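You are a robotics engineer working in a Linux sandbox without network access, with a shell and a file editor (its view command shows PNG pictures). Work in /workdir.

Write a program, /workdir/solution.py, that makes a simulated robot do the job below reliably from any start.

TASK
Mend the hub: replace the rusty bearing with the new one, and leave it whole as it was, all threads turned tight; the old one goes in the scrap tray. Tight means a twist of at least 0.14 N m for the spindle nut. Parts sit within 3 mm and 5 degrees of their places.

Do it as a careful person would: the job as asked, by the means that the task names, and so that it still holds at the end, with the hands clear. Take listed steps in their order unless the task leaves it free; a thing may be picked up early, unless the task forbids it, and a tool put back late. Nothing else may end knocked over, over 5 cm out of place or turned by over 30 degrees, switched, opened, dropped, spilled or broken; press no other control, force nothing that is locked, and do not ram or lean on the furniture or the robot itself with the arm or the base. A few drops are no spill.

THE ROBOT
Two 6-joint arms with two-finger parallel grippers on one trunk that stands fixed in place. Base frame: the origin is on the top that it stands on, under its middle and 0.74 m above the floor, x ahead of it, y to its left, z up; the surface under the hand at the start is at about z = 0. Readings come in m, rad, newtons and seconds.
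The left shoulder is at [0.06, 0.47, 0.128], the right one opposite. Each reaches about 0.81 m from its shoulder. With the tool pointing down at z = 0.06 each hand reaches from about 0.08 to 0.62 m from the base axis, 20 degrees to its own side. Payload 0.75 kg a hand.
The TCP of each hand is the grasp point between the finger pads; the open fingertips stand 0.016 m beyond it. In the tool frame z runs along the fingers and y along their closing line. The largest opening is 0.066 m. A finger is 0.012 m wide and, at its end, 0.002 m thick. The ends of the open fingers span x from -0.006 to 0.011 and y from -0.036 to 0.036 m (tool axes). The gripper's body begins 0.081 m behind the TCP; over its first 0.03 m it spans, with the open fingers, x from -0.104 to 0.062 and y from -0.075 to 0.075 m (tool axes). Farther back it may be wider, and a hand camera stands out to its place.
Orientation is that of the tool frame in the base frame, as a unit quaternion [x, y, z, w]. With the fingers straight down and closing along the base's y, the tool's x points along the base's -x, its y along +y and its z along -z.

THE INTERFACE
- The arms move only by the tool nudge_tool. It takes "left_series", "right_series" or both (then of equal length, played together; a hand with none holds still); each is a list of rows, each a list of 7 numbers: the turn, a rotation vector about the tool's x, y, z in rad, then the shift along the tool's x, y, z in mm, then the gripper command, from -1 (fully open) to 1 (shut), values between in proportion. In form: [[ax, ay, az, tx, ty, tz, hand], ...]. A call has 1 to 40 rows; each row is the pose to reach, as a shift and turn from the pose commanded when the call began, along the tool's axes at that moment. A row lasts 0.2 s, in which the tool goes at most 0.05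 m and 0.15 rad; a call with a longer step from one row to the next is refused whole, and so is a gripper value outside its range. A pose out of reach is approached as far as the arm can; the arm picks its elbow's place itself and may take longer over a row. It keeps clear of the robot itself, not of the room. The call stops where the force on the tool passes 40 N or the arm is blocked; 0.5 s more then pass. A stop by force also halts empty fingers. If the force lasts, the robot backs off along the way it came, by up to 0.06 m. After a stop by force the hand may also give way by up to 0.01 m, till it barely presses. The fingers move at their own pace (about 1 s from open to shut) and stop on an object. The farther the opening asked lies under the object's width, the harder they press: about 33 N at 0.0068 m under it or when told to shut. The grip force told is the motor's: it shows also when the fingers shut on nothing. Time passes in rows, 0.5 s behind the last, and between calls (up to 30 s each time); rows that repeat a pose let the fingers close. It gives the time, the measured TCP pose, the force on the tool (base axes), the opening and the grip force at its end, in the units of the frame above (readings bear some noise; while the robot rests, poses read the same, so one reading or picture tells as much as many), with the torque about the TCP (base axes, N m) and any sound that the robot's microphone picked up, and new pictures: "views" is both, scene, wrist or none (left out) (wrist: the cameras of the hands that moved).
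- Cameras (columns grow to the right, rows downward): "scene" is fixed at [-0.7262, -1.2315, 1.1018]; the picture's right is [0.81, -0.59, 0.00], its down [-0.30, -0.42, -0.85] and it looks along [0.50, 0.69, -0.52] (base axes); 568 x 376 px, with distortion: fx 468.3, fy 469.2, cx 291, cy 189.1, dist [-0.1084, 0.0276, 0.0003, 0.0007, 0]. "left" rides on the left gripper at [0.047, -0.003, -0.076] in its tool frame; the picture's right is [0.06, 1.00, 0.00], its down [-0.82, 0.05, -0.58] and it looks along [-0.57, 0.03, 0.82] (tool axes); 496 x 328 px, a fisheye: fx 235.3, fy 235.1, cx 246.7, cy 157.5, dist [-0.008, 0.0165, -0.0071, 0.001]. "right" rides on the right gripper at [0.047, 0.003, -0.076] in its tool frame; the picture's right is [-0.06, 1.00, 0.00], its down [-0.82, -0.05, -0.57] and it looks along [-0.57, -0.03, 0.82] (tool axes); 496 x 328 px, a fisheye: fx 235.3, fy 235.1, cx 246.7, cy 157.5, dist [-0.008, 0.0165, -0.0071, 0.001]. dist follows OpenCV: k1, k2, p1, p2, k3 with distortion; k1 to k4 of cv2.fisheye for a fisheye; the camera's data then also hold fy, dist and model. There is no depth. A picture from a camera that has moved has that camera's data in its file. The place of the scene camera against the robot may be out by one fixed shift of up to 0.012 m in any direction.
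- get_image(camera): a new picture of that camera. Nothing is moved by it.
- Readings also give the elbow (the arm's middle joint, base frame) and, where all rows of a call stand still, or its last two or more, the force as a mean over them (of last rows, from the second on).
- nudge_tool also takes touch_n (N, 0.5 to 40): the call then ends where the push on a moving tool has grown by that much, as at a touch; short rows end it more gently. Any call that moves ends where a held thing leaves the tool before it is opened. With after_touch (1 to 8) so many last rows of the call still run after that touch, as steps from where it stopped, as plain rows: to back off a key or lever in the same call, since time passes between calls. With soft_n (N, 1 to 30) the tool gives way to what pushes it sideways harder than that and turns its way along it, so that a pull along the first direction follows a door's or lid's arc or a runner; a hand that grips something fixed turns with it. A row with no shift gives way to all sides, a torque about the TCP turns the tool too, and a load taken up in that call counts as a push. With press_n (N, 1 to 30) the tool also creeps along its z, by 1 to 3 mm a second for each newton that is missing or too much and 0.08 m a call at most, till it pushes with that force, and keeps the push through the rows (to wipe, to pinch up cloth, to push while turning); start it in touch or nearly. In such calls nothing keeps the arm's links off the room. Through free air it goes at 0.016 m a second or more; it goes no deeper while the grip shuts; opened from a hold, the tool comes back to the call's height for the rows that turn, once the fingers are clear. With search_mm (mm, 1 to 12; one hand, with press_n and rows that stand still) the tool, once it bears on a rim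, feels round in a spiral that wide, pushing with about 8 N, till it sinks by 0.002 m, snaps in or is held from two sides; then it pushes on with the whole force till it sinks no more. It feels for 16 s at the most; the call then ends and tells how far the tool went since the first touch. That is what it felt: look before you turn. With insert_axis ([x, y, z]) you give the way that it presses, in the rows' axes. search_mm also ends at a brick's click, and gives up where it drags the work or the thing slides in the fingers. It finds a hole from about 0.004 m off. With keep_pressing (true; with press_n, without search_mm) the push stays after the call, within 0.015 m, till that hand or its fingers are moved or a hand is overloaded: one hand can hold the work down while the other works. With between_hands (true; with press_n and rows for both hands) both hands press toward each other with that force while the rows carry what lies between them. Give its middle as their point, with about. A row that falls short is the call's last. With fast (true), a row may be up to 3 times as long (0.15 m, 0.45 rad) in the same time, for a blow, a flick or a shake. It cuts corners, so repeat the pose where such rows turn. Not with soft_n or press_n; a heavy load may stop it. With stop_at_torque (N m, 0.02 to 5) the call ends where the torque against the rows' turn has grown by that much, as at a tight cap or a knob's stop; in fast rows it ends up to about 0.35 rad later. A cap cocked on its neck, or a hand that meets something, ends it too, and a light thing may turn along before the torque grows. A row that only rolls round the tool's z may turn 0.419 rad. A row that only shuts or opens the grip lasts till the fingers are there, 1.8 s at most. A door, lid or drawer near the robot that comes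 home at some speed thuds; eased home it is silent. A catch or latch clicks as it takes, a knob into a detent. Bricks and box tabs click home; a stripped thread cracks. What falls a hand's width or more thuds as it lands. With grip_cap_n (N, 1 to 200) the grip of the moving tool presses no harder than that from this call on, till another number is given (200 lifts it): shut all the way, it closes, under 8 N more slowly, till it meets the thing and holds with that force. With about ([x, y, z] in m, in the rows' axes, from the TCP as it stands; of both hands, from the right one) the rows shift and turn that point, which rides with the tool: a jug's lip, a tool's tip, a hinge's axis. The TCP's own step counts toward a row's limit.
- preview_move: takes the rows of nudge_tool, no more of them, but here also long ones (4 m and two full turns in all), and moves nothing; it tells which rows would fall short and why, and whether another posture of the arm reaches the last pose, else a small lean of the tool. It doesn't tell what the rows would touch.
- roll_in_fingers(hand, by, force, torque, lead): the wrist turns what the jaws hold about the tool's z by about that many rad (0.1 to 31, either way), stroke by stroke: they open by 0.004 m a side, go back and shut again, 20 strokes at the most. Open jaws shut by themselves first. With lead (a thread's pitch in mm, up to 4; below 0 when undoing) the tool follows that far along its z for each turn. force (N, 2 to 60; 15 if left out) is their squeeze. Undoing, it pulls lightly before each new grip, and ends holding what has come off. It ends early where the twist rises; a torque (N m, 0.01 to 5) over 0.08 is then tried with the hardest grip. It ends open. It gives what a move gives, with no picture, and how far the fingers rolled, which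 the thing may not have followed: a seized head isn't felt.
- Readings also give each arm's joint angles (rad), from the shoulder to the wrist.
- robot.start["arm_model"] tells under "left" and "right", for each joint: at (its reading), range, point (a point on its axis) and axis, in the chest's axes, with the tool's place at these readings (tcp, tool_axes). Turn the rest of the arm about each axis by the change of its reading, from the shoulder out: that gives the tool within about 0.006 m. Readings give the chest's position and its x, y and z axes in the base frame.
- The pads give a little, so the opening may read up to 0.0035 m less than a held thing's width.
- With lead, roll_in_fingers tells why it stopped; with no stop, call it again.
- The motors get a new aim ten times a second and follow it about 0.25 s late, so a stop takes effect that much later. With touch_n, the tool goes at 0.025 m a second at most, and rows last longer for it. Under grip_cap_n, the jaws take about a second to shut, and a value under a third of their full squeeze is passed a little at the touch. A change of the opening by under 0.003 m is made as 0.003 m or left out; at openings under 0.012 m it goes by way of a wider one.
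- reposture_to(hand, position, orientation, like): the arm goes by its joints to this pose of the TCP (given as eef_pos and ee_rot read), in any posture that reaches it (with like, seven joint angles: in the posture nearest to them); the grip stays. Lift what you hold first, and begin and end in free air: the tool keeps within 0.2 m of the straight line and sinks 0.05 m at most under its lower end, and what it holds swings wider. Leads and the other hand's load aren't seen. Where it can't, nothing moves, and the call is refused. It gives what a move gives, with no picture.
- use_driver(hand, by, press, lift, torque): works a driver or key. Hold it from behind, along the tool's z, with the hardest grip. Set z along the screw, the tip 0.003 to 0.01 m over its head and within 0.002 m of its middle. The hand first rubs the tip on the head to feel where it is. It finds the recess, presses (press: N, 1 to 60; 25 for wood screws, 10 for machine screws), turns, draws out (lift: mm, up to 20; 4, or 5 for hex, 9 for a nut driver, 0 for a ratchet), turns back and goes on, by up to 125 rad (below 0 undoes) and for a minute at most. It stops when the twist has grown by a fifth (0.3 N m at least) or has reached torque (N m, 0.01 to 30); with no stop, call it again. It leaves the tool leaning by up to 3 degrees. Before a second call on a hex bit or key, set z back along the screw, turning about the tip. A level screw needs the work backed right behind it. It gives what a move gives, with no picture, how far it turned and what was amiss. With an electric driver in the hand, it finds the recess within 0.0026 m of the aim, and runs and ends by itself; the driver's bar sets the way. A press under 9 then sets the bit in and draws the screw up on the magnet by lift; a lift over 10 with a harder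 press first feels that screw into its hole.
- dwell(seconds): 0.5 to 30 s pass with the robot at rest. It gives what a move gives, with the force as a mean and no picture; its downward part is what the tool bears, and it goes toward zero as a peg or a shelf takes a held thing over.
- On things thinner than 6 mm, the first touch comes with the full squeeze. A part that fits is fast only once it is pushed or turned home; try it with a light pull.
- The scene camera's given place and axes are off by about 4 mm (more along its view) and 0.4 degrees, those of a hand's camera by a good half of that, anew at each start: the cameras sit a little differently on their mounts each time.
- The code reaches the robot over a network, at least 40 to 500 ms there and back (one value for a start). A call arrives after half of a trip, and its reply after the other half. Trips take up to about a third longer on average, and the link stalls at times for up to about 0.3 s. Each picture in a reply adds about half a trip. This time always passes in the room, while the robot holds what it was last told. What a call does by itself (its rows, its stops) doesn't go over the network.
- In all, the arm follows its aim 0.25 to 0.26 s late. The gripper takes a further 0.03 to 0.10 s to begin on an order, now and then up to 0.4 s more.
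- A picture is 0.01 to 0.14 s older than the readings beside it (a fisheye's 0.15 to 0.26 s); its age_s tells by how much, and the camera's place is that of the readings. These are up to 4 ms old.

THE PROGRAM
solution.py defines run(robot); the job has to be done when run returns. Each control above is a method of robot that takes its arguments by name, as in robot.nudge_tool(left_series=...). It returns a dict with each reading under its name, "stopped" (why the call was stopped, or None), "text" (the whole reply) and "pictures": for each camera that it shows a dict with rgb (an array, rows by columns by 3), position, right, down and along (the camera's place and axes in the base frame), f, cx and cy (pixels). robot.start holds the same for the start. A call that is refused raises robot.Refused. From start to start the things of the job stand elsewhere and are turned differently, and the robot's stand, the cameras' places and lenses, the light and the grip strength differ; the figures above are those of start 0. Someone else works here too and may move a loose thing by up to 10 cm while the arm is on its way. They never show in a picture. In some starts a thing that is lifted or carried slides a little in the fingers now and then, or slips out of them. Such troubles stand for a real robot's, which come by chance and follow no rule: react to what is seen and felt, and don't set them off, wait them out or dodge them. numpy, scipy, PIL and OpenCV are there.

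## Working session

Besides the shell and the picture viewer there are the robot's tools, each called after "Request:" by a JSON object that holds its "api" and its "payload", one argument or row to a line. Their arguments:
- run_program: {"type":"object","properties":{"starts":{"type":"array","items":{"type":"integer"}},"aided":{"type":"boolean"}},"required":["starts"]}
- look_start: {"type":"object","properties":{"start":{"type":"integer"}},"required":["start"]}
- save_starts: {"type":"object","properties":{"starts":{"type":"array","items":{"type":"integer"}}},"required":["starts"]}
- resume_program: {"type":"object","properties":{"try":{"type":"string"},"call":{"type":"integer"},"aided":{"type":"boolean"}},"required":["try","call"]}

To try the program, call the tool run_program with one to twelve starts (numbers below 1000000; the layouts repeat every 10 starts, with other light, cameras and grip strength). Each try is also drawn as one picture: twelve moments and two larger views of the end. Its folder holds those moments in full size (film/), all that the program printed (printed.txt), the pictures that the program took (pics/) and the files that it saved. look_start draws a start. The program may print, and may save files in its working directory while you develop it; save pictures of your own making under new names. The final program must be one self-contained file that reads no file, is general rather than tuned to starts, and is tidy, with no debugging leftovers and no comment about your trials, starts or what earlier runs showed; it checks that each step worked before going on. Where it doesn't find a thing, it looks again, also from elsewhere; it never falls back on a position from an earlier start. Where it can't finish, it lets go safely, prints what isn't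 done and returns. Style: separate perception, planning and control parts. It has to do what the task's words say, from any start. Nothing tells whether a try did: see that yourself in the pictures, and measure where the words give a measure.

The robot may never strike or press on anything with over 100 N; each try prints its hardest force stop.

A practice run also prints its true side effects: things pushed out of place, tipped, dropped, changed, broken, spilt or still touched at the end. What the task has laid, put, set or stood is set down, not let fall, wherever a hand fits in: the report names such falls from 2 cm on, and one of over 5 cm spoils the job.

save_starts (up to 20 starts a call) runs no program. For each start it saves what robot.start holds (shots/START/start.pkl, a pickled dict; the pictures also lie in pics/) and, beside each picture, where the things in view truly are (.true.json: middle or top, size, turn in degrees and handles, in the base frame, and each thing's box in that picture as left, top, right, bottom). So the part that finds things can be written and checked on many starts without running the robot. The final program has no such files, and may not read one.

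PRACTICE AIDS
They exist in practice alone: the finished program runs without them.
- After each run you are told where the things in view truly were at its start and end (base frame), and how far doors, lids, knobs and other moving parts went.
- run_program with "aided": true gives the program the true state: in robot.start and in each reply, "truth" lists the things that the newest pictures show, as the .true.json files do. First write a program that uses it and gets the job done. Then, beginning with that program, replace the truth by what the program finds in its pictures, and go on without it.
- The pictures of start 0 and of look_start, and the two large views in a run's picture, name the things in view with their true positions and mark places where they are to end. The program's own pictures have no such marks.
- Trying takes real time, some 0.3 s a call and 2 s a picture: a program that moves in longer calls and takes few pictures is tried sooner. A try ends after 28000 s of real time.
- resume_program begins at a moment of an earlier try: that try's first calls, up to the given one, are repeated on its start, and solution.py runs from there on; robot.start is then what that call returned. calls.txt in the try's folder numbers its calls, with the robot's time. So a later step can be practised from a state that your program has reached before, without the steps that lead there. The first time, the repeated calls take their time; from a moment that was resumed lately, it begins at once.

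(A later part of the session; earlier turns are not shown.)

```bash
cd /workdir && cat src/41_fit.py src/42_hub.py
```

```text
TIGHT = 0.42
THREAD_TOP = 0.119
NEARLY_OFF = THREAD_TOP - 0.0025
PITCH = 0.0015
NUT_OPENING = 0.045


def grip_nut(hand, foot, yaw):
    foot = hand.bench.axis + np.clip(foot, NUT.seat, THREAD_TOP) * UP
    hand.settle(Pose(foot + (NUT.grip + FINGER_REACH) * UP, hand_axes(yaw)), 0.0016)
    hand.grip(NUT, Pose(foot, turn((yaw + np.pi / 2) * UP)))


def go_back(hand, angle):
    """Open on the nut and turn back for the next stroke."""
    hand.load = None
    hand.jaws(NUT_OPENING)
    hand.roll(angle)


def unscrew(hand):
    """Undo the nut by half turns, till it follows a light pull."""
    shape = with_tubes(NUT.shape, [*SPINDLE_TUBES, (0.0226, 0.026, 0.072, 0.112)], NUT.seat)
    hand.set_jaws(FULL_OPENING)
    hand.travel(hand.over_spindle(0.145), 0.002)
    nut = fit(hand.look(), shape, hand.bench.places[NUT], 0.004, 0.008)
    if nut.score < SEEN:
        raise Trouble("the nut is not to be seen")
    foot = NUT.seat if nut.place[2] < NUT.seat + 0.003 else nut.place[2]
    yaw = squared(NUT, steadied(nut), hand.chain.facing(nut.place) - np.pi / 2)
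    hand.set_jaws(NUT_OPENING)
    hand.move(Pose(hand.pose.place, hand_axes(yaw)))
    for stroke in range(24):
        grip_nut(hand, foot, yaw)
        if not stroke and foot > NEARLY_OFF and hand.comes_free():
            return
        if not hand.roll(np.pi, stop_at_torque=0.4 if foot > NEARLY_OFF else 1.0):
            raise Trouble("the nut does not turn")
        foot += PITCH / 2
        if foot > NEARLY_OFF and hand.comes_free():
            return
        go_back(hand, -np.pi)
    raise Trouble("the nut does not come off")


def tighten(hand):
    """Turn on in small steps; True once the twist is well above what counts as tight."""
    start = hand.pose.place
    for step in range(30):
        hand.roll(-0.015)
        if apart(hand.pose.place, start) > 0.003 or step > 8 and hand.torque[2] < 0.17:
            return False
        if hand.torque[2] > TIGHT:
            return True
    return False


def screw_on(hand):
    """Run the nut down by half turns till the twist rises, then tighten it from a fresh grip."""
    first = hand.chain.facing(hand.bench.axis) + np.pi / 2
    hand.bring_over(SPINDLE_TOP + 0.006, first)
    hand.slide_down(THREAD_TOP)
    for stroke in range(1, 22):
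        running = hand.roll(-np.pi, 0.4 if stroke < 9 else 0.05, stop_at_torque=0.17) and hand.torque[2] < 0.2
        yaw = hand.chain.unwound(hand.pose)
        back = first - yaw - wrap(first - yaw, np.pi / 3)
        go_back(hand, back)
        grip_nut(hand, THREAD_TOP - stroke * PITCH / 2, yaw + back)
        if not running and tighten(hand):
            hand.let_go()
            return
        if stroke < 4:
            hand.lead(hand.aim.shifted(-0.002 * UP), 0.002)
    raise Trouble("the nut does not get tight")


def press_on(hand):
    """Set the cap on the hub and press till it snaps in."""
    hand.bring_over(SPINDLE_TOP + 0.006)
    hand.slide_down(CAP.seat + 0.004, 0.014)
    for _ in range(18):
        if "snap" in hand.heard or not hand.lead(hand.aim.shifted(-0.002 * UP), 0.002):
            break
    if "snap" not in hand.heard:
        raise Trouble("the cap does not snap in")
    hand.let_go()


def spin_hub(hand, angle):
    """Turn the hub on its bearings, by its barrel."""
    hand.settle(hand.over_spindle(HUB.seat + HUB.height - 0.009), 0.001, 0.01)
    hand.jaws(0.0)
    hand.roll(angle, 0.03)
    hand.ease()
    hand.jaws(FULL_OPENING)


def hook_on(hand):
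    """Hang the washer's low side over the spindle's tip and draw it across: flat, it would tip in the fingers."""
    axis, yaw = hand.bench.axis, hand.chain.facing(hand.bench.axis)

    def over(out, height):
        return hand.load.hand_over(axis + out * heading(yaw) + (SPINDLE_TOP + height) * UP, yaw, -0.2)

    hand.travel(over(-0.0025, 0.008), 0.002)
    hand.gauge()
    hand.settle(over(-0.0025, 0.004), 0.0006)
    for out, height in ((-0.002, -0.004), (0.002, -0.008), (0.0, -0.012)):
        hand.lead(over(out, height), 0.002)


def slide_on(hand):
    """Put a ring over the spindle and lower it to its seat."""
    part = hand.load.part
    if part is WASHER:
        hook_on(hand)
    else:
        hand.bring_over(SPINDLE_TOP + 0.007)
    if part is FRESH:
        hand.settle(hand.load.hand_over(hand.bench.axis + 0.068 * UP, hand_yaw(hand.aim.axes)), 0.0006, 0.008)
    if part is OUTER:
        hand.slide_down(HUB.seat + HUB.height + 0.0025 - part.grip, 0.0)
    else:
        hand.slide_down(part.seat)
    hand.let_go(0.005 if part in (WASHER, OUTER) else 0.016)


class HubCarrier:
    """Both hands on opposite studs of the hub, which is too heavy for one."""

    def __init__(self, hands, bench):
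        self.hands, self.bench = hands, bench
        self.seen = self.homes = self.grips = None
        self.closed = []

    def places(self):
        return np.array([hand.pose.place for hand in self.hands])

    def foot(self):
        return (self.places() - self.grips).mean(axis=0)

    def holding(self):
        return [hand for hand in self.closed if abs(hand.opening - HUB.width) < 0.004]

    def check_hold(self):
        if self.holding() != self.hands:
            raise Trouble("a stud of the hub is not in the fingers")

    def sight(self, hand, guess, angle, close):
        """Bring a hand high or close over its stud, and look at the hub."""
        above, opening, radius, spin = (0.03, STUD_OPENING, 0.005, 0.12) if close else (0.075, FULL_OPENING, 0.02, 0.8)
        hand.set_jaws(opening)
        hand.settle(stud_grasp(hand, guess, angle).shifted(above * UP), 0.002)
        hub = fit_hub(hand.look(), guess, radius, 0.003 + 0.4 * radius, spin=spin)
        if hub.score < SEEN:
            raise Trouble("the hub is not where it was")
        return hand.levelled(hub) if hub.tilt < 0.04 else hub

    def approach(self):
        """Bring the hands over opposite studs; gives the poses in which to grip them."""
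        left, right = self.hands
        stand_by(left, right)
        hub = self.sight(left, self.bench.places[HUB], self.bench.hub_plan.angle, False)
        angle = stud_near(hub, self.bench.hub_plan.angle)
        rough = {left: hub, right: self.sight(right, steadied(hub), angle, False)}
        self.seen = {hand: self.sight(hand, rough[hand], angle, True) for hand in self.hands}
        return [stud_grasp(hand, self.seen[hand], angle) for hand in self.hands]

    def grip(self):
        """Take the studs at their roots. Where the hands were over the spindle is kept for putting the hub back."""
        goals = self.approach()
        for hand, goal in zip(self.hands, goals):
            hand.settle(goal.shifted(0.004 * UP), 0.001, 0.01)
            hand.jaws(HUB.width + 0.006)
            hand.lower(goal.place[2] - 0.012, 0.003)
            hand.ease()
        self.closed = self.hands
        for hand in self.hands:
            hand.jaws(0.0)
            hand.anchor()
        middles = np.array([at_height((goals[0].place + goals[1].place) / 2, goal.place[2]) for goal in goals])
        if self.bench.threaded(HUB):
            self.homes = middles - at_height(self.bench.axis, self.bench.places[HUB].place[2])
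        self.grips = self.homes + self.places() - middles
        self.check_hold()

    def gauge(self):
        """Look how far the studs have slid in the fingers, and allow for it; True if the hub still hangs well."""
        foot, scores, deep = self.foot(), [], True
        for hand, grip in zip(self.hands, self.grips):
            hub = fit_hub(hand.look(), replace(self.seen[hand], place=foot), 0.008, 0.012, 0.15, spin=0.15)
            pad = hub.local(Pose(hand.pose.apply(PAD))).place[2]
            scores.append(hub.score)
            if hub.score > SEEN and pad > HUB.grip + 0.002:
                grip[2] = pad - (hand.pose.axes @ PAD)[2]
                deep &= pad < STUD_TOP - 0.007
        return deep and max(scores) > 0.7 * SEEN

    def move(self, *stages, step=0.008):
        """Lead both hands through their places, without pulling the hub between them."""
        for _ in range(3):
            gaps = np.array(stages) - self.places()
            line = unit(at_height(self.places()[0] - self.places()[1], 0.0))
            gaps -= ((gaps[:, 0] - gaps[:, 1]) @ line)[:, None, None] * np.outer([0.5, -0.5], line)
            goals = [{hand: hand.aim.shifted(gap) for hand, gap in zip(self.hands, pair)} for pair in gaps]
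            arrived = lead_through(goals, step)
            self.check_hold()
            if arrived:
                return
            passed = np.linalg.norm(np.array(stages) - self.places(), axis=(1, 2)).argmin()
            stages, step = stages[passed:], step / 2
        raise Trouble("the hands were stopped with the hub")

    def carry(self, *feet, step=0.008):
        self.move(*(self.grips + foot for foot in feet), step=step)

    def way_to(self, spot):
        """The hub's foot from high over the spindle to low over a spot on the bench."""
        axis, away = self.bench.axis, at_height(spot, 0.0) - self.bench.axis
        return [axis + HUB_HIGH * UP, axis + min(0.09, norm(away)) * unit(away) + HUB_HIGH * UP,
                axis + away + HUB_LOW * UP]

    def lift(self, *rises):
        """Raise the hub where it stands, and make sure of the hold before it goes any farther."""
        start = self.places()
        for rise in rises:
            self.move(start + rise * UP)
        if not self.gauge():
            raise Trouble("the hub has slid in the fingers")

    def put_down(self, depth):
        """Lower the hub till it is borne."""
        borne = lower_together(self.hands, depth, 0.004)
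        lead_together({hand: hand.aim.shifted(-0.004 * UP) for hand in self.hands}, 0.004)
        self.check_hold()
        return borne

    def release(self, hands):
        self.closed = []
        ease_together(hands)
        for hand in hands:
            hand.jaws(STUD_OPENING)
        for hand in hands:
            hand.move(hand.pose.shifted(0.06 * UP), 0.01)

    def set_down(self, way):
        """Carry the hub along a way that ends over its waiting place, and stand it there."""
        bench, spot = self.bench, self.bench.hub_plan.spot
        self.carry(*way, spot + 0.03 * UP, step=0.012)
        self.carry(spot + 0.02 * UP)
        if not self.put_down(0.06) or self.foot()[2] > 0.012:
            bench.bad_spots.append(spot)
            bench.hub_plan = bench.hub_parking(self.hands, angles=[bench.hub_plan.angle])
            raise Trouble("the hub does not come to stand")
        bench.set_hub(at_height(self.foot(), 0.0))
        self.release(self.hands)

    def to_bench(self):
        """Lift the hub off the spindle and stand it on its waiting place."""
        self.grip()
        self.lift(0.01, 0.025, 0.055)
        self.set_down(self.way_to(self.bench.hub_plan.spot))

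    def thread_outer(self):
        """Circle the hub on its way down, so that the outer bearing in it finds the spindle's tip."""
        axis, top = self.bench.axis, SPINDLE_TOP - (OUTER.seat - HUB.seat) + 0.002
        circles = [axis + 0.003 * heading(k * np.pi / 3) + (top - 0.0007 * k) * UP for k in range(17)]
        self.carry(*circles, at_height(axis, circles[-1][2]), step=0.0016)
        self.carry(at_height(axis, circles[-1][2] - 0.004))

    def to_spindle(self):
        """Carry the hub from the bench over the spindle, and let it down to its seat."""
        bench = self.bench
        self.grip()
        self.lift(0.012, 0.025)
        self.carry(*self.way_to(bench.places[HUB].place)[::-1], step=0.012)
        for height in (SPINDLE_TOP + 0.008, 0.1):
            self.carry(bench.axis + height * UP)
        self.gauge()
        for height in (0.095, 0.085, 0.079):
            self.carry(bench.axis + height * UP)
        self.thread_outer()
        for k in range(5):
            self.put_down(self.foot()[2] - HUB.seat + 0.03)
            if self.foot()[2] < HUB.seat + 0.005:
                bench.set_hub(bench.seat(HUB).place)
                self.release(self.hands)
                return
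            for _ in range(2):
                self.carry(at_height(bench.axis + 0.003 * heading(k * np.pi / 2), self.foot()[2] + 0.006))
        raise Trouble("the hub does not go down")

    def let_down(self):
        """Lower the hub with whichever hands still have it, and let go. High in the air, both first take it aside."""
        bench, holding = self.bench, self.holding()
        if not holding:
            return
        foot = np.mean([hand.pose.place - self.grips[self.hands.index(hand)] for hand in holding], axis=0)
        on_spindle = apart(foot, bench.axis) < 0.012 and foot[2] < SPINDLE_TOP
        if len(holding) == 1:
            holding[0].partner.clear()
        elif not on_spindle and (foot[2] > 0.04 or apart(foot, bench.places[HUB].place) > 0.02):
            rest = self.way_to(bench.hub_plan.spot)[1 + (apart(foot, bench.axis) > 0.07):]
            self.set_down([at_height(foot, max(foot[2], rest[0][2])), *rest])
            return
        bench.set_hub(bench.seat(HUB).place if on_spindle else at_height(foot, 0.0))
        for hand in holding:
            hand.anchor()
        for _ in range(2):
            if self.holding():
                lower_together(holding, holding[0].pose.place[2] - 0.03, 0.004)
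        self.release(holding)
```

```bash
cd /workdir && cat src/43_scout.py src/50_job.py
```

```text
class Scout:
    """Moves the hands' cameras about to learn where things are."""

    def __init__(self, hands, bench):
        self.hands, self.bench = hands, bench
        self.earlier = []

    def nearest(self, place):
        return min(self.hands, key=lambda hand: apart(hand.chain.shoulder, place))

    def hand_for(self, place):
        """The hand that does the fine work on the spindle, if it reaches a place; else the other."""
        near = self.nearest(self.bench.axis)
        return near if apart(near.chain.shoulder, place) < 0.535 else self.nearest(place)

    def overviews(self):
        """Views of the bench from one high place after another, each with the hand that is there."""
        for (x, y), hand in product(((0.15, 0.06), (0.25, 0.1), (0.15, 0.22)), self.hands):
            hand.move(leaning(hand, [x, hand.outward * y, 0.32]))
            yield hand, hand.look()
            stand_by(hand)

    def find_hub(self):
        lead_together({hand: Pose(at_height(hand.pose.place, max(hand.pose.place[2], 0.32)), hand.pose.axes)
                       for hand in self.hands}, 0.03)
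        stand_by(*self.hands)
        for hand, view in self.overviews():
            hub = find_capped_hub(view)
            if hub.score > SEEN:
                self.bench.places[HUB] = hand.levelled(hub)
                return stand_by(hand)
        raise Trouble("the hub is not to be seen")

    def calibrate_on_hub(self, hand, goal):
        """Learn a hand's errors at a pose over the capped hub; the first look of all fixes the spindle's axis."""
        bench = self.bench
        for count in range(4):
            hand.settle(goal, 0.002)
            guess = Pose(at_height(bench.places[HUB].place, HUB.seat))
            hub = fit_hub(hand.look(), guess, 0.025, 0.015, 0.2, capped=True)
            if hub.score < SEEN:
                raise Trouble(f"the {hand.side} camera does not make out the hub")
            if bench.axis is None:
                bench.axis = at_height(hand.levelled(hub).place, 0.0)
            bench.places[HUB] = Pose(bench.seat(HUB).place, turn(hub.yaw * UP))
            hand.calibrate(hub, bench.seat(HUB).place)
            if count and hub.score > SURE and hub.tilt < 0.02:
                break

    def calibrate_on_fixture(self, hand):
        hand.set_jaws(FULL_OPENING)
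        for radius, lean in ((0.015, 0.12), (0.004, 0.04)):
            hand.travel(hand.over_spindle(SPINDLE_TOP + 0.02))
            fixture = fit_fixture(hand.look(), Pose(self.bench.axis), radius, radius, lean)
            if fixture.score < SEEN:
                raise Trouble(f"the {hand.side} camera does not make out the spindle")
            hand.calibrate(fixture, self.bench.axis)

    def survey(self):
        """Four views of the whole bench from above."""
        axis, views = self.bench.axis, []
        stand_by(*self.hands)
        for hand in self.hands:
            hand.move(leaning(hand, [axis[0], axis[1] / 2 + hand.outward * 0.11, 0.32]))
            views.append(hand.look())
            stand_by(hand)
            views.append(hand.look())
        return views

    def remember(self):
        """Keep how the bench looks, to tell later where a part has fallen."""
        self.earlier = [looks_of(view) for view in self.survey()]

    def map_bench(self):
        """Find the bare wood, the tray and the new bearing."""
        bench, views = self.bench, self.survey()
        tray = find_tray(views)
        if tray.score < 0.6:
            tray = find_tray([view for _, view in self.overviews()])
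        if tray.score >= 0.6:
            bench.tray = tray
        if bench.tray is None:
            raise Trouble("the scrap tray is not to be seen")
        bench.free = free_wood(views, bench.axis)
        fresh = best_of(find_upright(views, FRESH, bench.open_to(FRESH)))
        if fresh.score > SEEN:
            bench.places[FRESH] = fresh
        else:
            self.locate(FRESH)
        for part in filter(bench.on_bench, bench.places):
            bench.free |= cells_round(bench.places[part].place, part.radius + 0.015) & ~tray_cells(bench.tray)
        bench.free = without_specks(bench.free)
        self.earlier = [looks_of(view) for view in views]

    def examine(self, part, guesses, radius, depth):
        """Look closely from two sides; the best of the guesses that is not some other part."""
        bench, top = self.bench, max(part.span(guess)[1] for guess in guesses)
        place = at_height(np.mean([part.middle(guess) for guess in guesses], axis=0), top)
        hand, views = self.hand_for(place), []
        hand.set_jaws(FULL_OPENING)
        for goal in bench.planner().viewpoints(hand, place):
            hand.travel(goal, 0.004)
            views.append(hand.look_for(part))
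        if not views:
            raise Trouble("there is no room to look")
        pose = fit_twice(views, part, guesses, radius, depth)
        for other, known in bench.places.items():
            alike = other.shape is part.shape or bench.on_bench(other) and other is not HUB
            if alike and norm(part.middle(pose) - other.middle(known)) < other.radius:
                return best_of([])
        return pose

    def examine_at(self, part, place, on_edge=False):
        """A washer on its edge looks like any straight edge, so it is sought like that only where it was left so."""
        tilts = part.rests[:1] if part is WASHER and not on_edge else part.rests
        guesses = [pose for tilt in tilts for pose in part.poses(place, tilt)]
        return self.examine(part, guesses, max(0.02, 0.6 * part.radius), 0.012)

    def see_seat(self, hand, part):
        """Look closely for a part in its place on the spindle; the slim spacer shows only from the side."""
        hand.set_jaws(FULL_OPENING)
        goal = hand.over_spindle(max(SPINDLE_TOP, part.seat + part.height) + 0.02)
        hand.travel(goal.shifted(goal.axes @ [0.035, 0.0, 0.014]) if part is SPACER else goal, 0.003)
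        return fit_seated(hand.look_for(part), part, self.bench.seat(part))

    def feel_seat(self, hand, part):
        """Close the fingers where an inner part belongs: to a camera, the bare spindle looks much like it."""
        hand.set_jaws(FULL_OPENING)
        hand.travel(hand.over_spindle(SPINDLE_TOP + 0.02), 0.002)
        hand.settle(hand.over_spindle(part.seat + part.grip + 0.004), 0.002, 0.01)
        hand.jaws(0.0)
        felt = hand.opening > 0.89 * part.width
        hand.jaws(FULL_OPENING)
        hand.move(hand.over_spindle(SPINDLE_TOP + 0.02), 0.01)
        return replace(self.bench.seat(part), score=0.5 * felt)

    def see_studs(self):
        """Note how the hub stands turned on the spindle, where it spins at a touch."""
        bench, hand = self.bench, self.nearest(self.bench.axis)
        hand.set_jaws(FULL_OPENING)
        hand.travel(hand.over_spindle(0.165), 0.003)
        hub = fit_hub(hand.look(), bench.places[HUB], 0.004, 0.004, capped=bench.seated(CAP))
        if hub.score > SEEN:
            bench.places[HUB].axes = turn(hub.yaw * UP)

    def spindle_looks(self, part):
        """A part can hang on the spindle at any height, but askew only near the tip."""
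        inner = part in (RUSTY, FRESH, SPACER) and self.bench.on_bench(HUB)
        perched = [pose for z in np.arange(part.seat + 0.01 * inner, SPINDLE_TOP + 0.006, 0.01)
                   for tilt in (np.arange(0.0, 0.9, 0.2) if z > 0.099 and part is not HUB else [0.0])
                   for pose in part.poses(self.bench.axis + z * UP, tilt)]
        yield partial(self.examine, part, perched, 0.01, 0.005)
        yield partial(self.feel_seat if inner else self.see_seat, self.nearest(self.bench.axis), part)

    def bench_looks(self, part):
        if self.bench.seated(HUB):
            self.see_studs()
        views, allowed = self.survey(), self.bench.open_to(part)
        standing = [pose.place for pose in find_upright(views, part, allowed)]
        for view in views:
            for post in self.bench.small_posts():
                view.hide_post(*post)
        for place in find_changes(self.earlier, views, part, allowed)[:4] + standing[:3]:
            yield partial(self.examine_at, part, place)

    def flange_looks(self, part):
        for angle in np.arange(np.pi / 4, 2 * np.pi, np.pi / 2) if HUB in self.bench.places else []:
            yield partial(self.examine_at, part, self.bench.places[HUB].apply(0.046 * heading(angle) + FLANGE_TOP * UP))

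    def locate(self, part):
        """Find a part that is not where it was thought to be: near there, on the spindle, the bench or the hub."""
        bench, best = self.bench, best_of([])
        last = bench.lost[part] = bench.places.pop(part, None) or bench.lost.get(part)
        expected = last is not None and apart(part.middle(last), bench.axis) < 0.015
        searches = [self.spindle_looks(part), self.bench_looks(part)][::1 if expected else -1]
        if last is not None and not expected:
            under = at_height(part.middle(last), part.span(last)[0])
            searches.insert(0, [partial(self.examine_at, part, under, last.tilt > ASKEW)])
        belief = partial(bench.belief, part, last=last)
        for look in chain(*searches, self.flange_looks(part)):
            try:
                best = max(best, look(), key=lambda pose: (pose.score > SEEN, belief(pose)))
            except Trouble:
                stand_by(*self.hands)
            if belief(best) > SURE:
                break
        if best.score < SEEN:
            raise Trouble(f"the {part.name} is not to be seen")
        bench.places[part] = steadied(best)
        if bench.seated(part):
            bench.places[part].place = bench.seat(part).place

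    def confirm(self, hand, part):
        """Make sure that a part sits in its place on the spindle."""
        bench = self.bench
        bench.places[part] = self.see_seat(hand, part)
        if bench.places[part].score < (SURE if part is OUTER else SEEN) or not bench.seated(part):
            self.locate(part)
        if not bench.seated(part):
            raise Trouble(f"the {part.name} is not in its place")
        bench.places[part] = bench.seat(part)

    def see_tray(self, hand):
        """Look at the tray from above, and note if it has been moved; gives the view."""
        bench = self.bench
        hand.travel(grasp_over(bench.tray.place, 0.17, hand.chain.facing(bench.tray.place)), 0.01)
        view = hand.look()
        tray = find_tray([view])
        if 0.7 < tray.score < 1.4 and apart(tray.place, bench.tray.place) > 0.025:
            bench.tray = tray
        return view


# --------------------------------------------------------------------- job

TRIES = 8


class Job:
    """Strip the hub, change the bearing, and build it up again. Each step can be taken again after a mishap."""

    def __init__(self, robot):
        self.bench = Bench()
        self.hands = [Hand(robot, side, self.bench) for side in ("left", "right")]
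        self.hands[0].partner, self.hands[1].partner = self.hands[::-1]
        self.scout = Scout(self.hands, self.bench)
        self.carrier = HubCarrier(self.hands, self.bench)
        self.first_yaw = None

    @property
    def near(self):
        return self.scout.nearest(self.bench.axis)

    def steps(self):
        """What is to be done, in order: in words, as a call, and the part that it handles."""
        def each(words, step, *parts):
            return [(words.format(part.name), partial(step, part), part) for part in parts]

        room = [("look over the bench", self.scout.map_bench, None), ("make room for the hub", self.make_room, FRESH)]
        return [("find the hub", self.take_stock, None), *room, ("sight the spindle", self.sight_hub, None),
                *each("take off the {}", self.stow, CAP, NUT, WASHER), *room,
                ("lift off the hub", self.remove_hub, HUB), ("sight the bare spindle", self.sight_fixture, None),
                *each("take off the {}", self.stow, SPACER), ("scrap the rusty bearing", self.scrap, RUSTY),
                *each("fit the {}", self.mount, FRESH, SPACER), ("put back the hub", self.refit_hub, HUB),
                *each("fit the {}", self.mount, OUTER, WASHER, NUT, CAP),
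                ("check the scrap tray", self.scrap, RUSTY), ("turn the hub as it stood", self.turn_back, None)]

    def attempt(self, step, part):
        for count in range(TRIES):
            try:
                if count:
                    self.recover(part)
                return step()
            except Trouble as trouble:
                print(f"Mishap: {trouble}.")
        raise Trouble("no more tries")

    def recover(self, part):
        """Free the hands, and find out what has become of the part."""
        parked = self.free_hands()
        stand_by(*self.hands)
        if part and not parked:
            self.scout.locate(part)
        if part is HUB and not self.bench.on_bench(OUTER):
            self.check_outer()

    def check_outer(self):
        """If the outer bearing has come out of the hub, put it on the bench."""
        bench, hub = self.bench, self.bench.places[HUB]
        bench.set_hub(hub.place)
        with suppress(Trouble):
            self.scout.locate(OUTER)
            inside = OUTER.middle(hub.local(bench.places[OUTER]))
            if inside[2] > HUB.height or norm(inside[:2]) > OUTER.radius:
                self.attempt(partial(self.stow, OUTER), OUTER)
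        bench.set_hub(hub.place)

    def free_hands(self):
        """Put down what is held; True if it was parked."""
        self.carrier.let_down()
        return any([hand.clear() for hand in self.hands])

    def stop(self):
        """Put down whatever is held, if need be just where it is, and take the hands away."""
        for action in (self.free_hands, self.carrier.let_down, *(hand.give_up for hand in self.hands)):
            with suppress(Trouble):
                action()
        stand_by(*self.hands)

    def take_stock(self):
        self.scout.find_hub()
        for hand in self.hands:
            above = at_height(self.bench.places[HUB].place, 0.2) + [0, hand.outward * 0.04, 0]
            self.scout.calibrate_on_hub(hand, leaning(hand, above))
            stand_by(hand)
        for part in (RUSTY, SPACER, OUTER, WASHER, NUT, CAP):
            self.bench.places[part] = self.bench.seat(part)

    def make_room(self):
        """Choose the hub's waiting place; move the new bearing if a much better one is under it."""
        bench = self.bench
        bench.hub_plan, cleared = bench.hub_parking(self.hands), bench.hub_parking(self.hands, without=[FRESH])
        if cleared.cost < bench.hub_plan.cost - 0.25:
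            bench.hub_plan = cleared
            hand = self.scout.nearest(bench.places[FRESH].place)
            hand.take(FRESH)
            hand.park()

    def sight_hub(self):
        self.near.travel(self.near.over_spindle(0.165), 0.003)
        self.scout.calibrate_on_hub(self.near, self.near.over_spindle(0.165))
        if self.first_yaw is None:
            self.first_yaw = self.bench.places[HUB].yaw

    def turn_back(self):
        for _ in range(4):
            self.sight_hub()
            angle = wrap(self.first_yaw - self.bench.places[HUB].yaw, HUB.shape.period)
            if abs(angle) < 0.035:
                return
            spin_hub(self.near, angle)
        raise Trouble("the hub does not turn")

    def sight_fixture(self):
        for hand in (self.near.partner, self.near):
            self.scout.calibrate_on_fixture(hand)

    def stow(self, part):
        """Get a part to stand upright on the bench."""
        for _ in range(5):
            if self.bench.on_bench(part) and self.bench.places[part].tilt < ASKEW:
                return
            hand = self.scout.hand_for(self.bench.places[part].place)
            hand.take(part)
            hand.park()
        raise Trouble(f"the {part.name} does not come to stand upright")

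    def fetch(self, part):
        """Get a part upright into the hand that is to fit it, if need be by way of the bench."""
        for _ in range(4):
            place, steady = self.bench.places[part].place, self.bench.on_bench(part) or self.bench.seated(part)
            hand = self.scout.nearest(place) if part is FRESH else self.scout.hand_for(place)
            hand.take(part)
            fitter = hand if part is FRESH else self.near
            if steady and hand is fitter and abs(hand.load.lean) < ASKEW:
                return hand
            hand.park(*{fitter} - {hand})
        raise Trouble(f"the {part.name} does not come to stand upright")

    def scrap(self):
        bench = self.bench
        hand = self.scout.nearest(bench.tray.place)
        if not bench.in_tray(RUSTY):
            if not bench.threaded(RUSTY) and self.scout.nearest(bench.places[RUSTY].place) is not hand:
                hand.partner.take(RUSTY)
                hand.partner.park(hand)
            hand.take(RUSTY)
            self.scout.see_tray(hand)
            hand.set_down(bench.tray.place + TRAY_FLOOR * UP)
        hand.set_jaws(FULL_OPENING)
        bench.places[RUSTY] = fit_part(self.scout.see_tray(hand), RUSTY, bench.places[RUSTY], 0.015, 0.012)
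        if bench.places[RUSTY].score < SEEN or not bench.in_tray(RUSTY):
            raise Trouble("the rusty bearing is not in the tray")

    def mount(self, part):
        """Fit a small part, unless it has come with the hub, and check it."""
        hand = self.near
        if part is not OUTER or not self.bench.seated(part):
            hand = self.fetch(part)
            {NUT: screw_on, CAP: press_on}.get(part, slide_on)(hand)
        self.scout.confirm(hand, part)

    def remove_hub(self):
        if not self.bench.on_bench(HUB):
            self.carrier.to_bench()
        self.scout.remember()

    def refit_hub(self):
        if not self.bench.seated(HUB):
            self.carrier.to_spindle()
        self.scout.remember()


def run(robot):
    job = Job(robot)
    steps = job.steps()
    for index, (_, step, part) in enumerate(steps):
        try:
            job.attempt(step, part)
        except Trouble:
            print("Not done:", "; ".join(words for words, _, _ in steps[index:]))
            break
    job.stop()
```

```bash
cd /workdir && python3 dev/build.py dev && cat dev/build.py | head -80
```

```text
built 2447 lines
undefined [] unused [] [] long []
"""build.py [final | dev [LAST] | resume RUN STEP [LAST]]"""
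import sys,glob,base64,zlib,re
src=''.join(open(f).read() for f in sorted(glob.glob('/workdir/src/*.py'))); a=sys.argv[1:]
if a[0]!='final':
    resume=None; last=int(a[1]) if a[0]=='dev' and len(a)>1 else int(a[3]) if len(a)>3 else 99
    if a[0]=='resume':
        resume=base64.b64encode(zlib.compress(open(f'/workdir/runs/{a[1]}/state_{int(a[2]):02d}.pkl','rb').read())).decode()
        print([l for l in open(f'/workdir/runs/{a[1]}/trace.txt') if l.startswith(f'=== step {a[2]} ')])
    src+=open('/workdir/dev/trace.py').read()+open('/workdir/dev/sab.py').read()+f'\nRESUME={resume!r}\nLAST={last}\n'
    import os,pickle
    sab=eval(os.environ.get('SAB','{}')); keys={}
    for s,v in sab.items():
        if s=='*': keys[s]=v; continue
        S=pickle.load(open(f'/workdir/shots/{s}/start.pkl','rb')); keys['%.3f'%S['left_eef_pos'][1]+'%.3f'%S['right_eef_pos'][2]]=v
    src+=f'SAB={keys!r}\n'
open('/workdir/solution.py','w').write(src); compile(src,'s','exec'); print('built',len(src.split('\n')),'lines')
import dis,builtins,types
g={'__name__':'x'}; plain=''.join(open(f).read() for f in sorted(glob.glob('/workdir/src/*.py'))); code=compile(plain,'s','exec'); exec(code,g)
def walk(c):
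    yield c
    for k in c.co_consts:
        if isinstance(k,types.CodeType): yield from walk(k)
used={i.argval for c in walk(code) for i in dis.get_instructions(c) if i.opname in('LOAD_GLOBAL','LOAD_NAME')}
attrs={i.argval for c in walk(code) for i in dis.get_instructions(c) if i.opname in('LOAD_ATTR','LOAD_METHOD')}
glob_={i.argval for c in walk(code) for i in dis.get_instructions(c) if i.opname=='LOAD_GLOBAL'}
print('undefined',[n for n in glob_ if n not in g and not hasattr(builtins,n)],'unused',[n for n in g if n not in used and not n.startswith('__') and n!='run'],
  [f'{k}.{n}' for k,c in g.items() if isinstance(c,type) and c.__module__=='x' for n in vars(c) if not n.startswith('__') and n not in attrs],
  'long',[i+1 for i,l in enumerate(plain.split('\n')) if len(l)>120])
```

Request:
{"api": "run_program", "payload": {
  "starts": [106,107,108,109,110,111,112,113,114,115,116,117],
  "aided": true
}}

```text
start 106: the program ran to its end; ended at 1347 s after 746 calls; force stops 0; side effects: none; picture: runs/094_start106/film.png
truly, at the start (base frame, m): new bearing middle [0.143, -0.106, 0.008], turned 159.0 degrees; four-stud hub middle [0.14, 0.05, 0.076], turned -90.0 degrees; red grease cap middle [0.14, 0.05, 0.125], turned -90.0 degrees; scrap tray top [0.069, 0.278, 0.004], turned -91.0 degrees; scrap tray middle [0.069, 0.278, 0.014], turned -91.0 degrees; hub leaflet middle [0.432, 0.073, 0.133], turned -101.0 degrees
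truly, at the end (base frame, m): four-stud hub middle [0.14, 0.05, 0.076], turned -91.0 degrees; red grease cap middle [0.14, 0.05, 0.125], turned -82.0 degrees; rusty bearing middle [0.074, 0.281, 0.012], turned -99.0 degrees; scrap tray top [0.075, 0.278, 0.004], turned -92.0 degrees; scrap tray middle [0.075, 0.278, 0.014], turned -92.0 degrees; hub leaflet middle [0.432, 0.073, 0.133], turned -101.0 degrees
=== finished 746

start 107: the program ran to its end; ended at 1370 s after 741 calls; force stops 0; side effects: none; picture: runs/094_start107/film.png
truly, at the start (base frame, m): new bearing middle [0.247, -0.062, 0.008], turned 151.0 degrees; four-stud hub middle [0.14, 0.05, 0.076], turned -90.0 degrees; red grease cap middle [0.14, 0.05, 0.125], turned -90.0 degrees; scrap tray top [0.178, 0.32, 0.004], turned -70.0 degrees; scrap tray middle [0.178, 0.32, 0.014], turned -70.0 degrees; hub leaflet middle [0.427, 0.148, 0.133], turned -85.0 degrees
truly, at the end (base frame, m): four-stud hub middle [0.14, 0.05, 0.076], turned -90.0 degrees; red grease cap middle [0.14, 0.05, 0.125], turned -84.0 degrees; scrap tray middle [0.177, 0.32, 0.014], turned -70.0 degrees; hub leaflet middle [0.427, 0.148, 0.133], turned -85.0 degrees
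=== finished 741

start 108: the program ran to its end; ended at 1446 s after 772 calls; force stops 0; side effects: none; picture: runs/094_start108/film.png
truly, at the start (base frame, m): new bearing middle [0.133, -0.157, 0.008], turned -139.0 degrees; four-stud hub middle [0.14, 0.05, 0.076], turned -90.0 degrees; red grease cap middle [0.14, 0.05, 0.125], turned -90.0 degrees; scrap tray top [0.139, 0.296, 0.004], turned -63.0 degrees; scrap tray middle [0.139, 0.296, 0.014], turned -63.0 degrees
truly, at the end (base frame, m): four-stud hub middle [0.139, 0.051, 0.076], turned -90.0 degrees; red grease cap middle [0.139, 0.051, 0.125], turned -79.0 degrees; rusty bearing middle [0.144, 0.3, 0.012], turned -91.0 degrees; scrap tray top [0.137, 0.295, 0.004], turned -63.0 degrees; scrap tray middle [0.137, 0.295, 0.014], turned -63.0 degrees; hub leaflet middle [0.398, 0.047, 0.133], turned -101.0 degrees
=== finished 772

start 109: the program ran to its end; ended at 1329 s after 758 calls; force stops 0; side effects: none; picture: runs/094_start109/film.png
truly, at the start (base frame, m): new bearing middle [0.158, -0.238, 0.008], turned -88.0 degrees; four-stud hub middle [0.14, 0.05, 0.076], turned -90.0 degrees; red grease cap middle [0.14, 0.05, 0.125], turned -90.0 degrees; scrap tray top [0.194, 0.287, 0.004], turned -74.0 degrees; hub leaflet middle [0.393, 0.109, 0.133], turned -90.0 degrees; scrap tray middle [0.194, 0.287, 0.014], turned -74.0 degrees
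truly, at the end (base frame, m): four-stud hub middle [0.141, 0.051, 0.076], turned -92.0 degrees; red grease cap middle [0.141, 0.051, 0.125], turned -87.0 degrees; rusty bearing middle [0.19, 0.295, 0.012], turned -83.0 degrees; scrap tray top [0.194, 0.287, 0.004], turned -74.0 degrees; scrap tray middle [0.194, 0.287, 0.014], turned -74.0 degrees; hub leaflet middle [0.393, 0.109, 0.133], turned -90.0 degrees
=== finished 758

start 110: the program ran to its end; ended at 1853 s after 1093 calls; force stops 0; side effects: none; picture: runs/094_start110/film.png
truly, at the start (base frame, m): new bearing middle [0.151, -0.19, 0.008], turned 143.0 degrees; four-stud hub middle [0.14, 0.05, 0.076], turned -90.0 degrees; red grease cap middle [0.14, 0.05, 0.125], turned -90.0 degrees; scrap tray top [0.054, 0.26, 0.004], turned -103.0 degrees; hub leaflet middle [0.447, 0.123, 0.133], turned -99.0 degrees; scrap tray middle [0.054, 0.26, 0.014], turned -103.0 degrees
truly, at the end (base frame, m): new bearing middle [0.14, 0.05, 0.053], turned 157.0 degrees; bearing spacer middle [0.14, 0.05, 0.075], turned -76.0 degrees; four-stud hub middle [0.141, 0.051, 0.076], turned -87.0 degrees; small outer bearing middle [0.325, 0.216, 0.017], turned -163.0 degrees; spindle washer middle [0.253, 0.23, 0.002], turned -140.0 degrees; spindle nut middle [0.16, 0.23, 0.008], turned 49.0 degrees; red grease cap middle [0.211, 0.171, 0.018], turned 14.0 degrees; rusty bearing middle [0.055, 0.254, 0.012], turned -124.0 degrees; scrap tray top [0.054, 0.26, 0.004], turned -103.0 degrees; scrap tray middle [0.054, 0.26, 0.014], turned -103.0 degrees; hub leaflet middle [0.447, 0.123, 0.133], turned -99.0 degrees
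550 Mishap: the outer bearing is not in its place.
581 Mishap: the left arm was stopped on its way: stopped in row 5 (left hand): the held thing left the tool; the commanded pose is now the measured one.
663 Mishap: the outer bearing is not to be seen.
760 Mishap: the outer bearing is not to be seen.
842 Mishap: the outer bearing is not to be seen.
924 Mishap: the outer bearing is not to be seen.
1006 Mishap: the outer bearing is not to be seen.
1088 Mishap: the outer bearing is not to be seen.
=== TROUBLE 16 1088 no more tries

start 111: the program ran to its end; ended at 1904 s after 999 calls; force stops 0; side effects: none; picture: runs/094_start111/film.png
truly, at the start (base frame, m): new bearing middle [0.027, -0.176, 0.008], turned -72.0 degrees; four-stud hub middle [0.14, -0.05, 0.076], turned -90.0 degrees; red grease cap middle [0.14, -0.05, 0.125], turned -90.0 degrees; scrap tray top [0.164, 0.168, 0.004], turned -91.0 degrees; hub leaflet middle [0.416, 0.058, 0.133], turned -98.0 degrees; scrap tray middle [0.164, 0.168, 0.014], turned -91.0 degrees
truly, at the end (base frame, m): four-stud hub middle [0.14, -0.05, 0.076], turned -90.0 degrees; red grease cap middle [0.14, -0.05, 0.125], turned -93.0 degrees; rusty bearing middle [0.167, 0.17, 0.012], turned -78.0 degrees; scrap tray top [0.164, 0.168, 0.004], turned -91.0 degrees; scrap tray middle [0.164, 0.168, 0.014], turned -91.0 degrees; hub leaflet middle [0.416, 0.058, 0.133], turned -98.0 degrees
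38 Mishap: the new bearing is not where it was.
521 Mishap: a stud of the hub is not in the fingers.
641 Mishap: the outer bearing is not in its place.
772 Mishap: the right arm was stopped on its way: stopped in row 5 (right hand): the held thing left the tool; the commanded pose is now the measured one.
=== finished 999

start 112: the program ran to its end; ended at 1310 s after 725 calls; force stops 0; side effects: none; picture: runs/094_start112/film.png
truly, at the start (base frame, m): new bearing middle [0.181, 0.196, 0.008], turned 2.0 degrees; four-stud hub middle [0.16, 0.05, 0.076], turned 90.0 degrees; red grease cap middle [0.16, 0.05, 0.125], turned 90.0 degrees; scrap tray top [0.132, -0.114, 0.004], turned 97.0 degrees
truly, at the end (base frame, m): four-stud hub middle [0.161, 0.05, 0.076], turned 90.0 degrees; red grease cap middle [0.161, 0.05, 0.125], turned 93.0 degrees; rusty bearing middle [0.127, -0.12, 0.012], turned 119.0 degrees; scrap tray top [0.132, -0.114, 0.004], turned 97.0 degrees; scrap tray middle [0.132, -0.114, 0.014], turned 97.0 degrees
=== finished 725

start 113: the program ran to its end; ended at 1605 s after 853 calls; force stops 0; side effects: none; picture: runs/094_start113/film.png
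truly, at the start (base frame, m): new bearing middle [0.212, 0.185, 0.008], turned 31.0 degrees; four-stud hub middle [0.16, 0.05, 0.076], turned 90.0 degrees; red grease cap middle [0.16, 0.05, 0.125], turned 90.0 degrees; scrap tray top [0.024, -0.187, 0.004], turned 101.0 degrees; scrap tray middle [0.024, -0.187, 0.014], turned 101.0 degrees
truly, at the end (base frame, m): four-stud hub middle [0.16, 0.051, 0.076], turned 90.0 degrees; red grease cap middle [0.16, 0.051, 0.125], turned 98.0 degrees; rusty bearing middle [0.028, -0.193, 0.012], turned 125.0 degrees; scrap tray top [0.024, -0.186, 0.004], turned 101.0 degrees; scrap tray middle [0.024, -0.186, 0.014], turned 101.0 degrees
573 Mishap: the washer does not go down the spindle.
=== finished 853

start 114: the program ran to its end; ended at 1664 s after 738 calls; force stops 0; side effects: none; picture: runs/094_start114/film.png
truly, at the start (base frame, m): new bearing middle [0.132, -0.12, 0.008], turned 32.0 degrees; four-stud hub middle [0.14, 0.05, 0.076], turned -90.0 degrees; red grease cap middle [0.14, 0.05, 0.125], turned -90.0 degrees; hub leaflet middle [0.388, 0.146, 0.133], turned -81.0 degrees
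truly, at the end (base frame, m): four-stud hub middle [0.14, 0.05, 0.076], turned -89.0 degrees; red grease cap middle [0.14, 0.05, 0.125], turned -91.0 degrees; rusty bearing middle [0.083, 0.244, 0.012], turned -96.0 degrees; scrap tray middle [0.085, 0.246, 0.014], turned -79.0 degrees; hub leaflet middle [0.388, 0.146, 0.133], turned -81.0 degrees
=== finished 738

start 115: the program ran to its end; ended at 1446 s after 780 calls; force stops 0; side effects: none; picture: runs/094_start115/film.png
truly, at the start (base frame, m): new bearing middle [0.183, -0.159, 0.008], turned 12.0 degrees; four-stud hub middle [0.14, 0.05, 0.076], turned -90.0 degrees; red grease cap middle [0.14, 0.05, 0.125], turned -90.0 degrees; scrap tray top [0.086, 0.222, 0.004], turned -100.0 degrees; hub leaflet middle [0.417, 0.171, 0.133], turned -105.0 degrees; scrap tray middle [0.086, 0.222, 0.014], turned -100.0 degrees
truly, at the end (base frame, m): four-stud hub middle [0.141, 0.05, 0.076], turned -89.0 degrees; red grease cap middle [0.141, 0.05, 0.125], turned -99.0 degrees; rusty bearing middle [0.089, 0.228, 0.012], turned -98.0 degrees; scrap tray top [0.086, 0.222, 0.004], turned -100.0 degrees; scrap tray middle [0.086, 0.222, 0.014], turned -100.0 degrees; hub leaflet middle [0.417, 0.171, 0.133], turned -105.0 degrees
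32 Mishap: the new bearing is not where it was.
=== finished 780

start 116: the program ran to its end; ended at 1803 s after 929 calls; force stops 2, the hardest at 43 N; side effects: none; picture: runs/094_start116/film.png
truly, at the start (base frame, m): new bearing middle [0.143, -0.106, 0.008], turned 159.0 degrees; four-stud hub middle [0.14, 0.05, 0.076], turned -90.0 degrees; red grease cap middle [0.14, 0.05, 0.125], turned -90.0 degrees; scrap tray top [0.069, 0.278, 0.004], turned -91.0 degrees; scrap tray middle [0.069, 0.278, 0.014], turned -91.0 degrees
truly, at the end (base frame, m): four-stud hub middle [0.139, 0.051, 0.076], turned -90.0 degrees; red grease cap middle [0.139, 0.051, 0.125], turned 128.0 degrees; rusty bearing middle [0.071, 0.281, 0.012], turned -103.0 degrees; scrap tray top [0.072, 0.278, 0.004], turned -92.0 degrees; scrap tray middle [0.072, 0.278, 0.014], turned -92.0 degrees; hub leaflet middle [0.432, 0.073, 0.133], turned -101.0 degrees
427 Mishap: the left arm was stopped on its way: stopped in row 5 (left hand): the held thing left the tool; the commanded pose is now the measured one.
463 Mishap: the left arm was stopped: stopped in row 9 (left hand): the force on the tool passed its limit at 43 N (the readings are from after the stop); the commanded pose is now the measured one.
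491 Mishap: the left arm was stopped: stopped in row 9 (left hand): the force on the tool passed its limit at 40 N (the readings are from after the stop); the commanded pose is now the measured one.
822 Mishap: the cap is not where it was.
=== finished 929

start 117: the program ran to its end; ended at 1320 s after 737 calls; force stops 0; side effects: none; picture: runs/094_start117/film.png
truly, at the start (base frame, m): new bearing middle [0.247, -0.062, 0.008], turned 151.0 degrees; four-stud hub middle [0.14, 0.05, 0.076], turned -90.0 degrees; red grease cap middle [0.14, 0.05, 0.125], turned -90.0 degrees; scrap tray top [0.178, 0.32, 0.004], turned -70.0 degrees; hub leaflet middle [0.427, 0.148, 0.133], turned -85.0 degrees; scrap tray middle [0.178, 0.32, 0.014], turned -70.0 degrees
truly, at the end (base frame, m): four-stud hub middle [0.14, 0.048, 0.076], turned -90.0 degrees; red grease cap middle [0.14, 0.048, 0.125], turned 68.0 degrees; rusty bearing middle [0.179, 0.326, 0.012], turned -93.0 degrees; scrap tray middle [0.178, 0.32, 0.014], turned -70.0 degrees; hub leaflet middle [0.427, 0.148, 0.133], turned -85.0 degrees
=== finished 737
```

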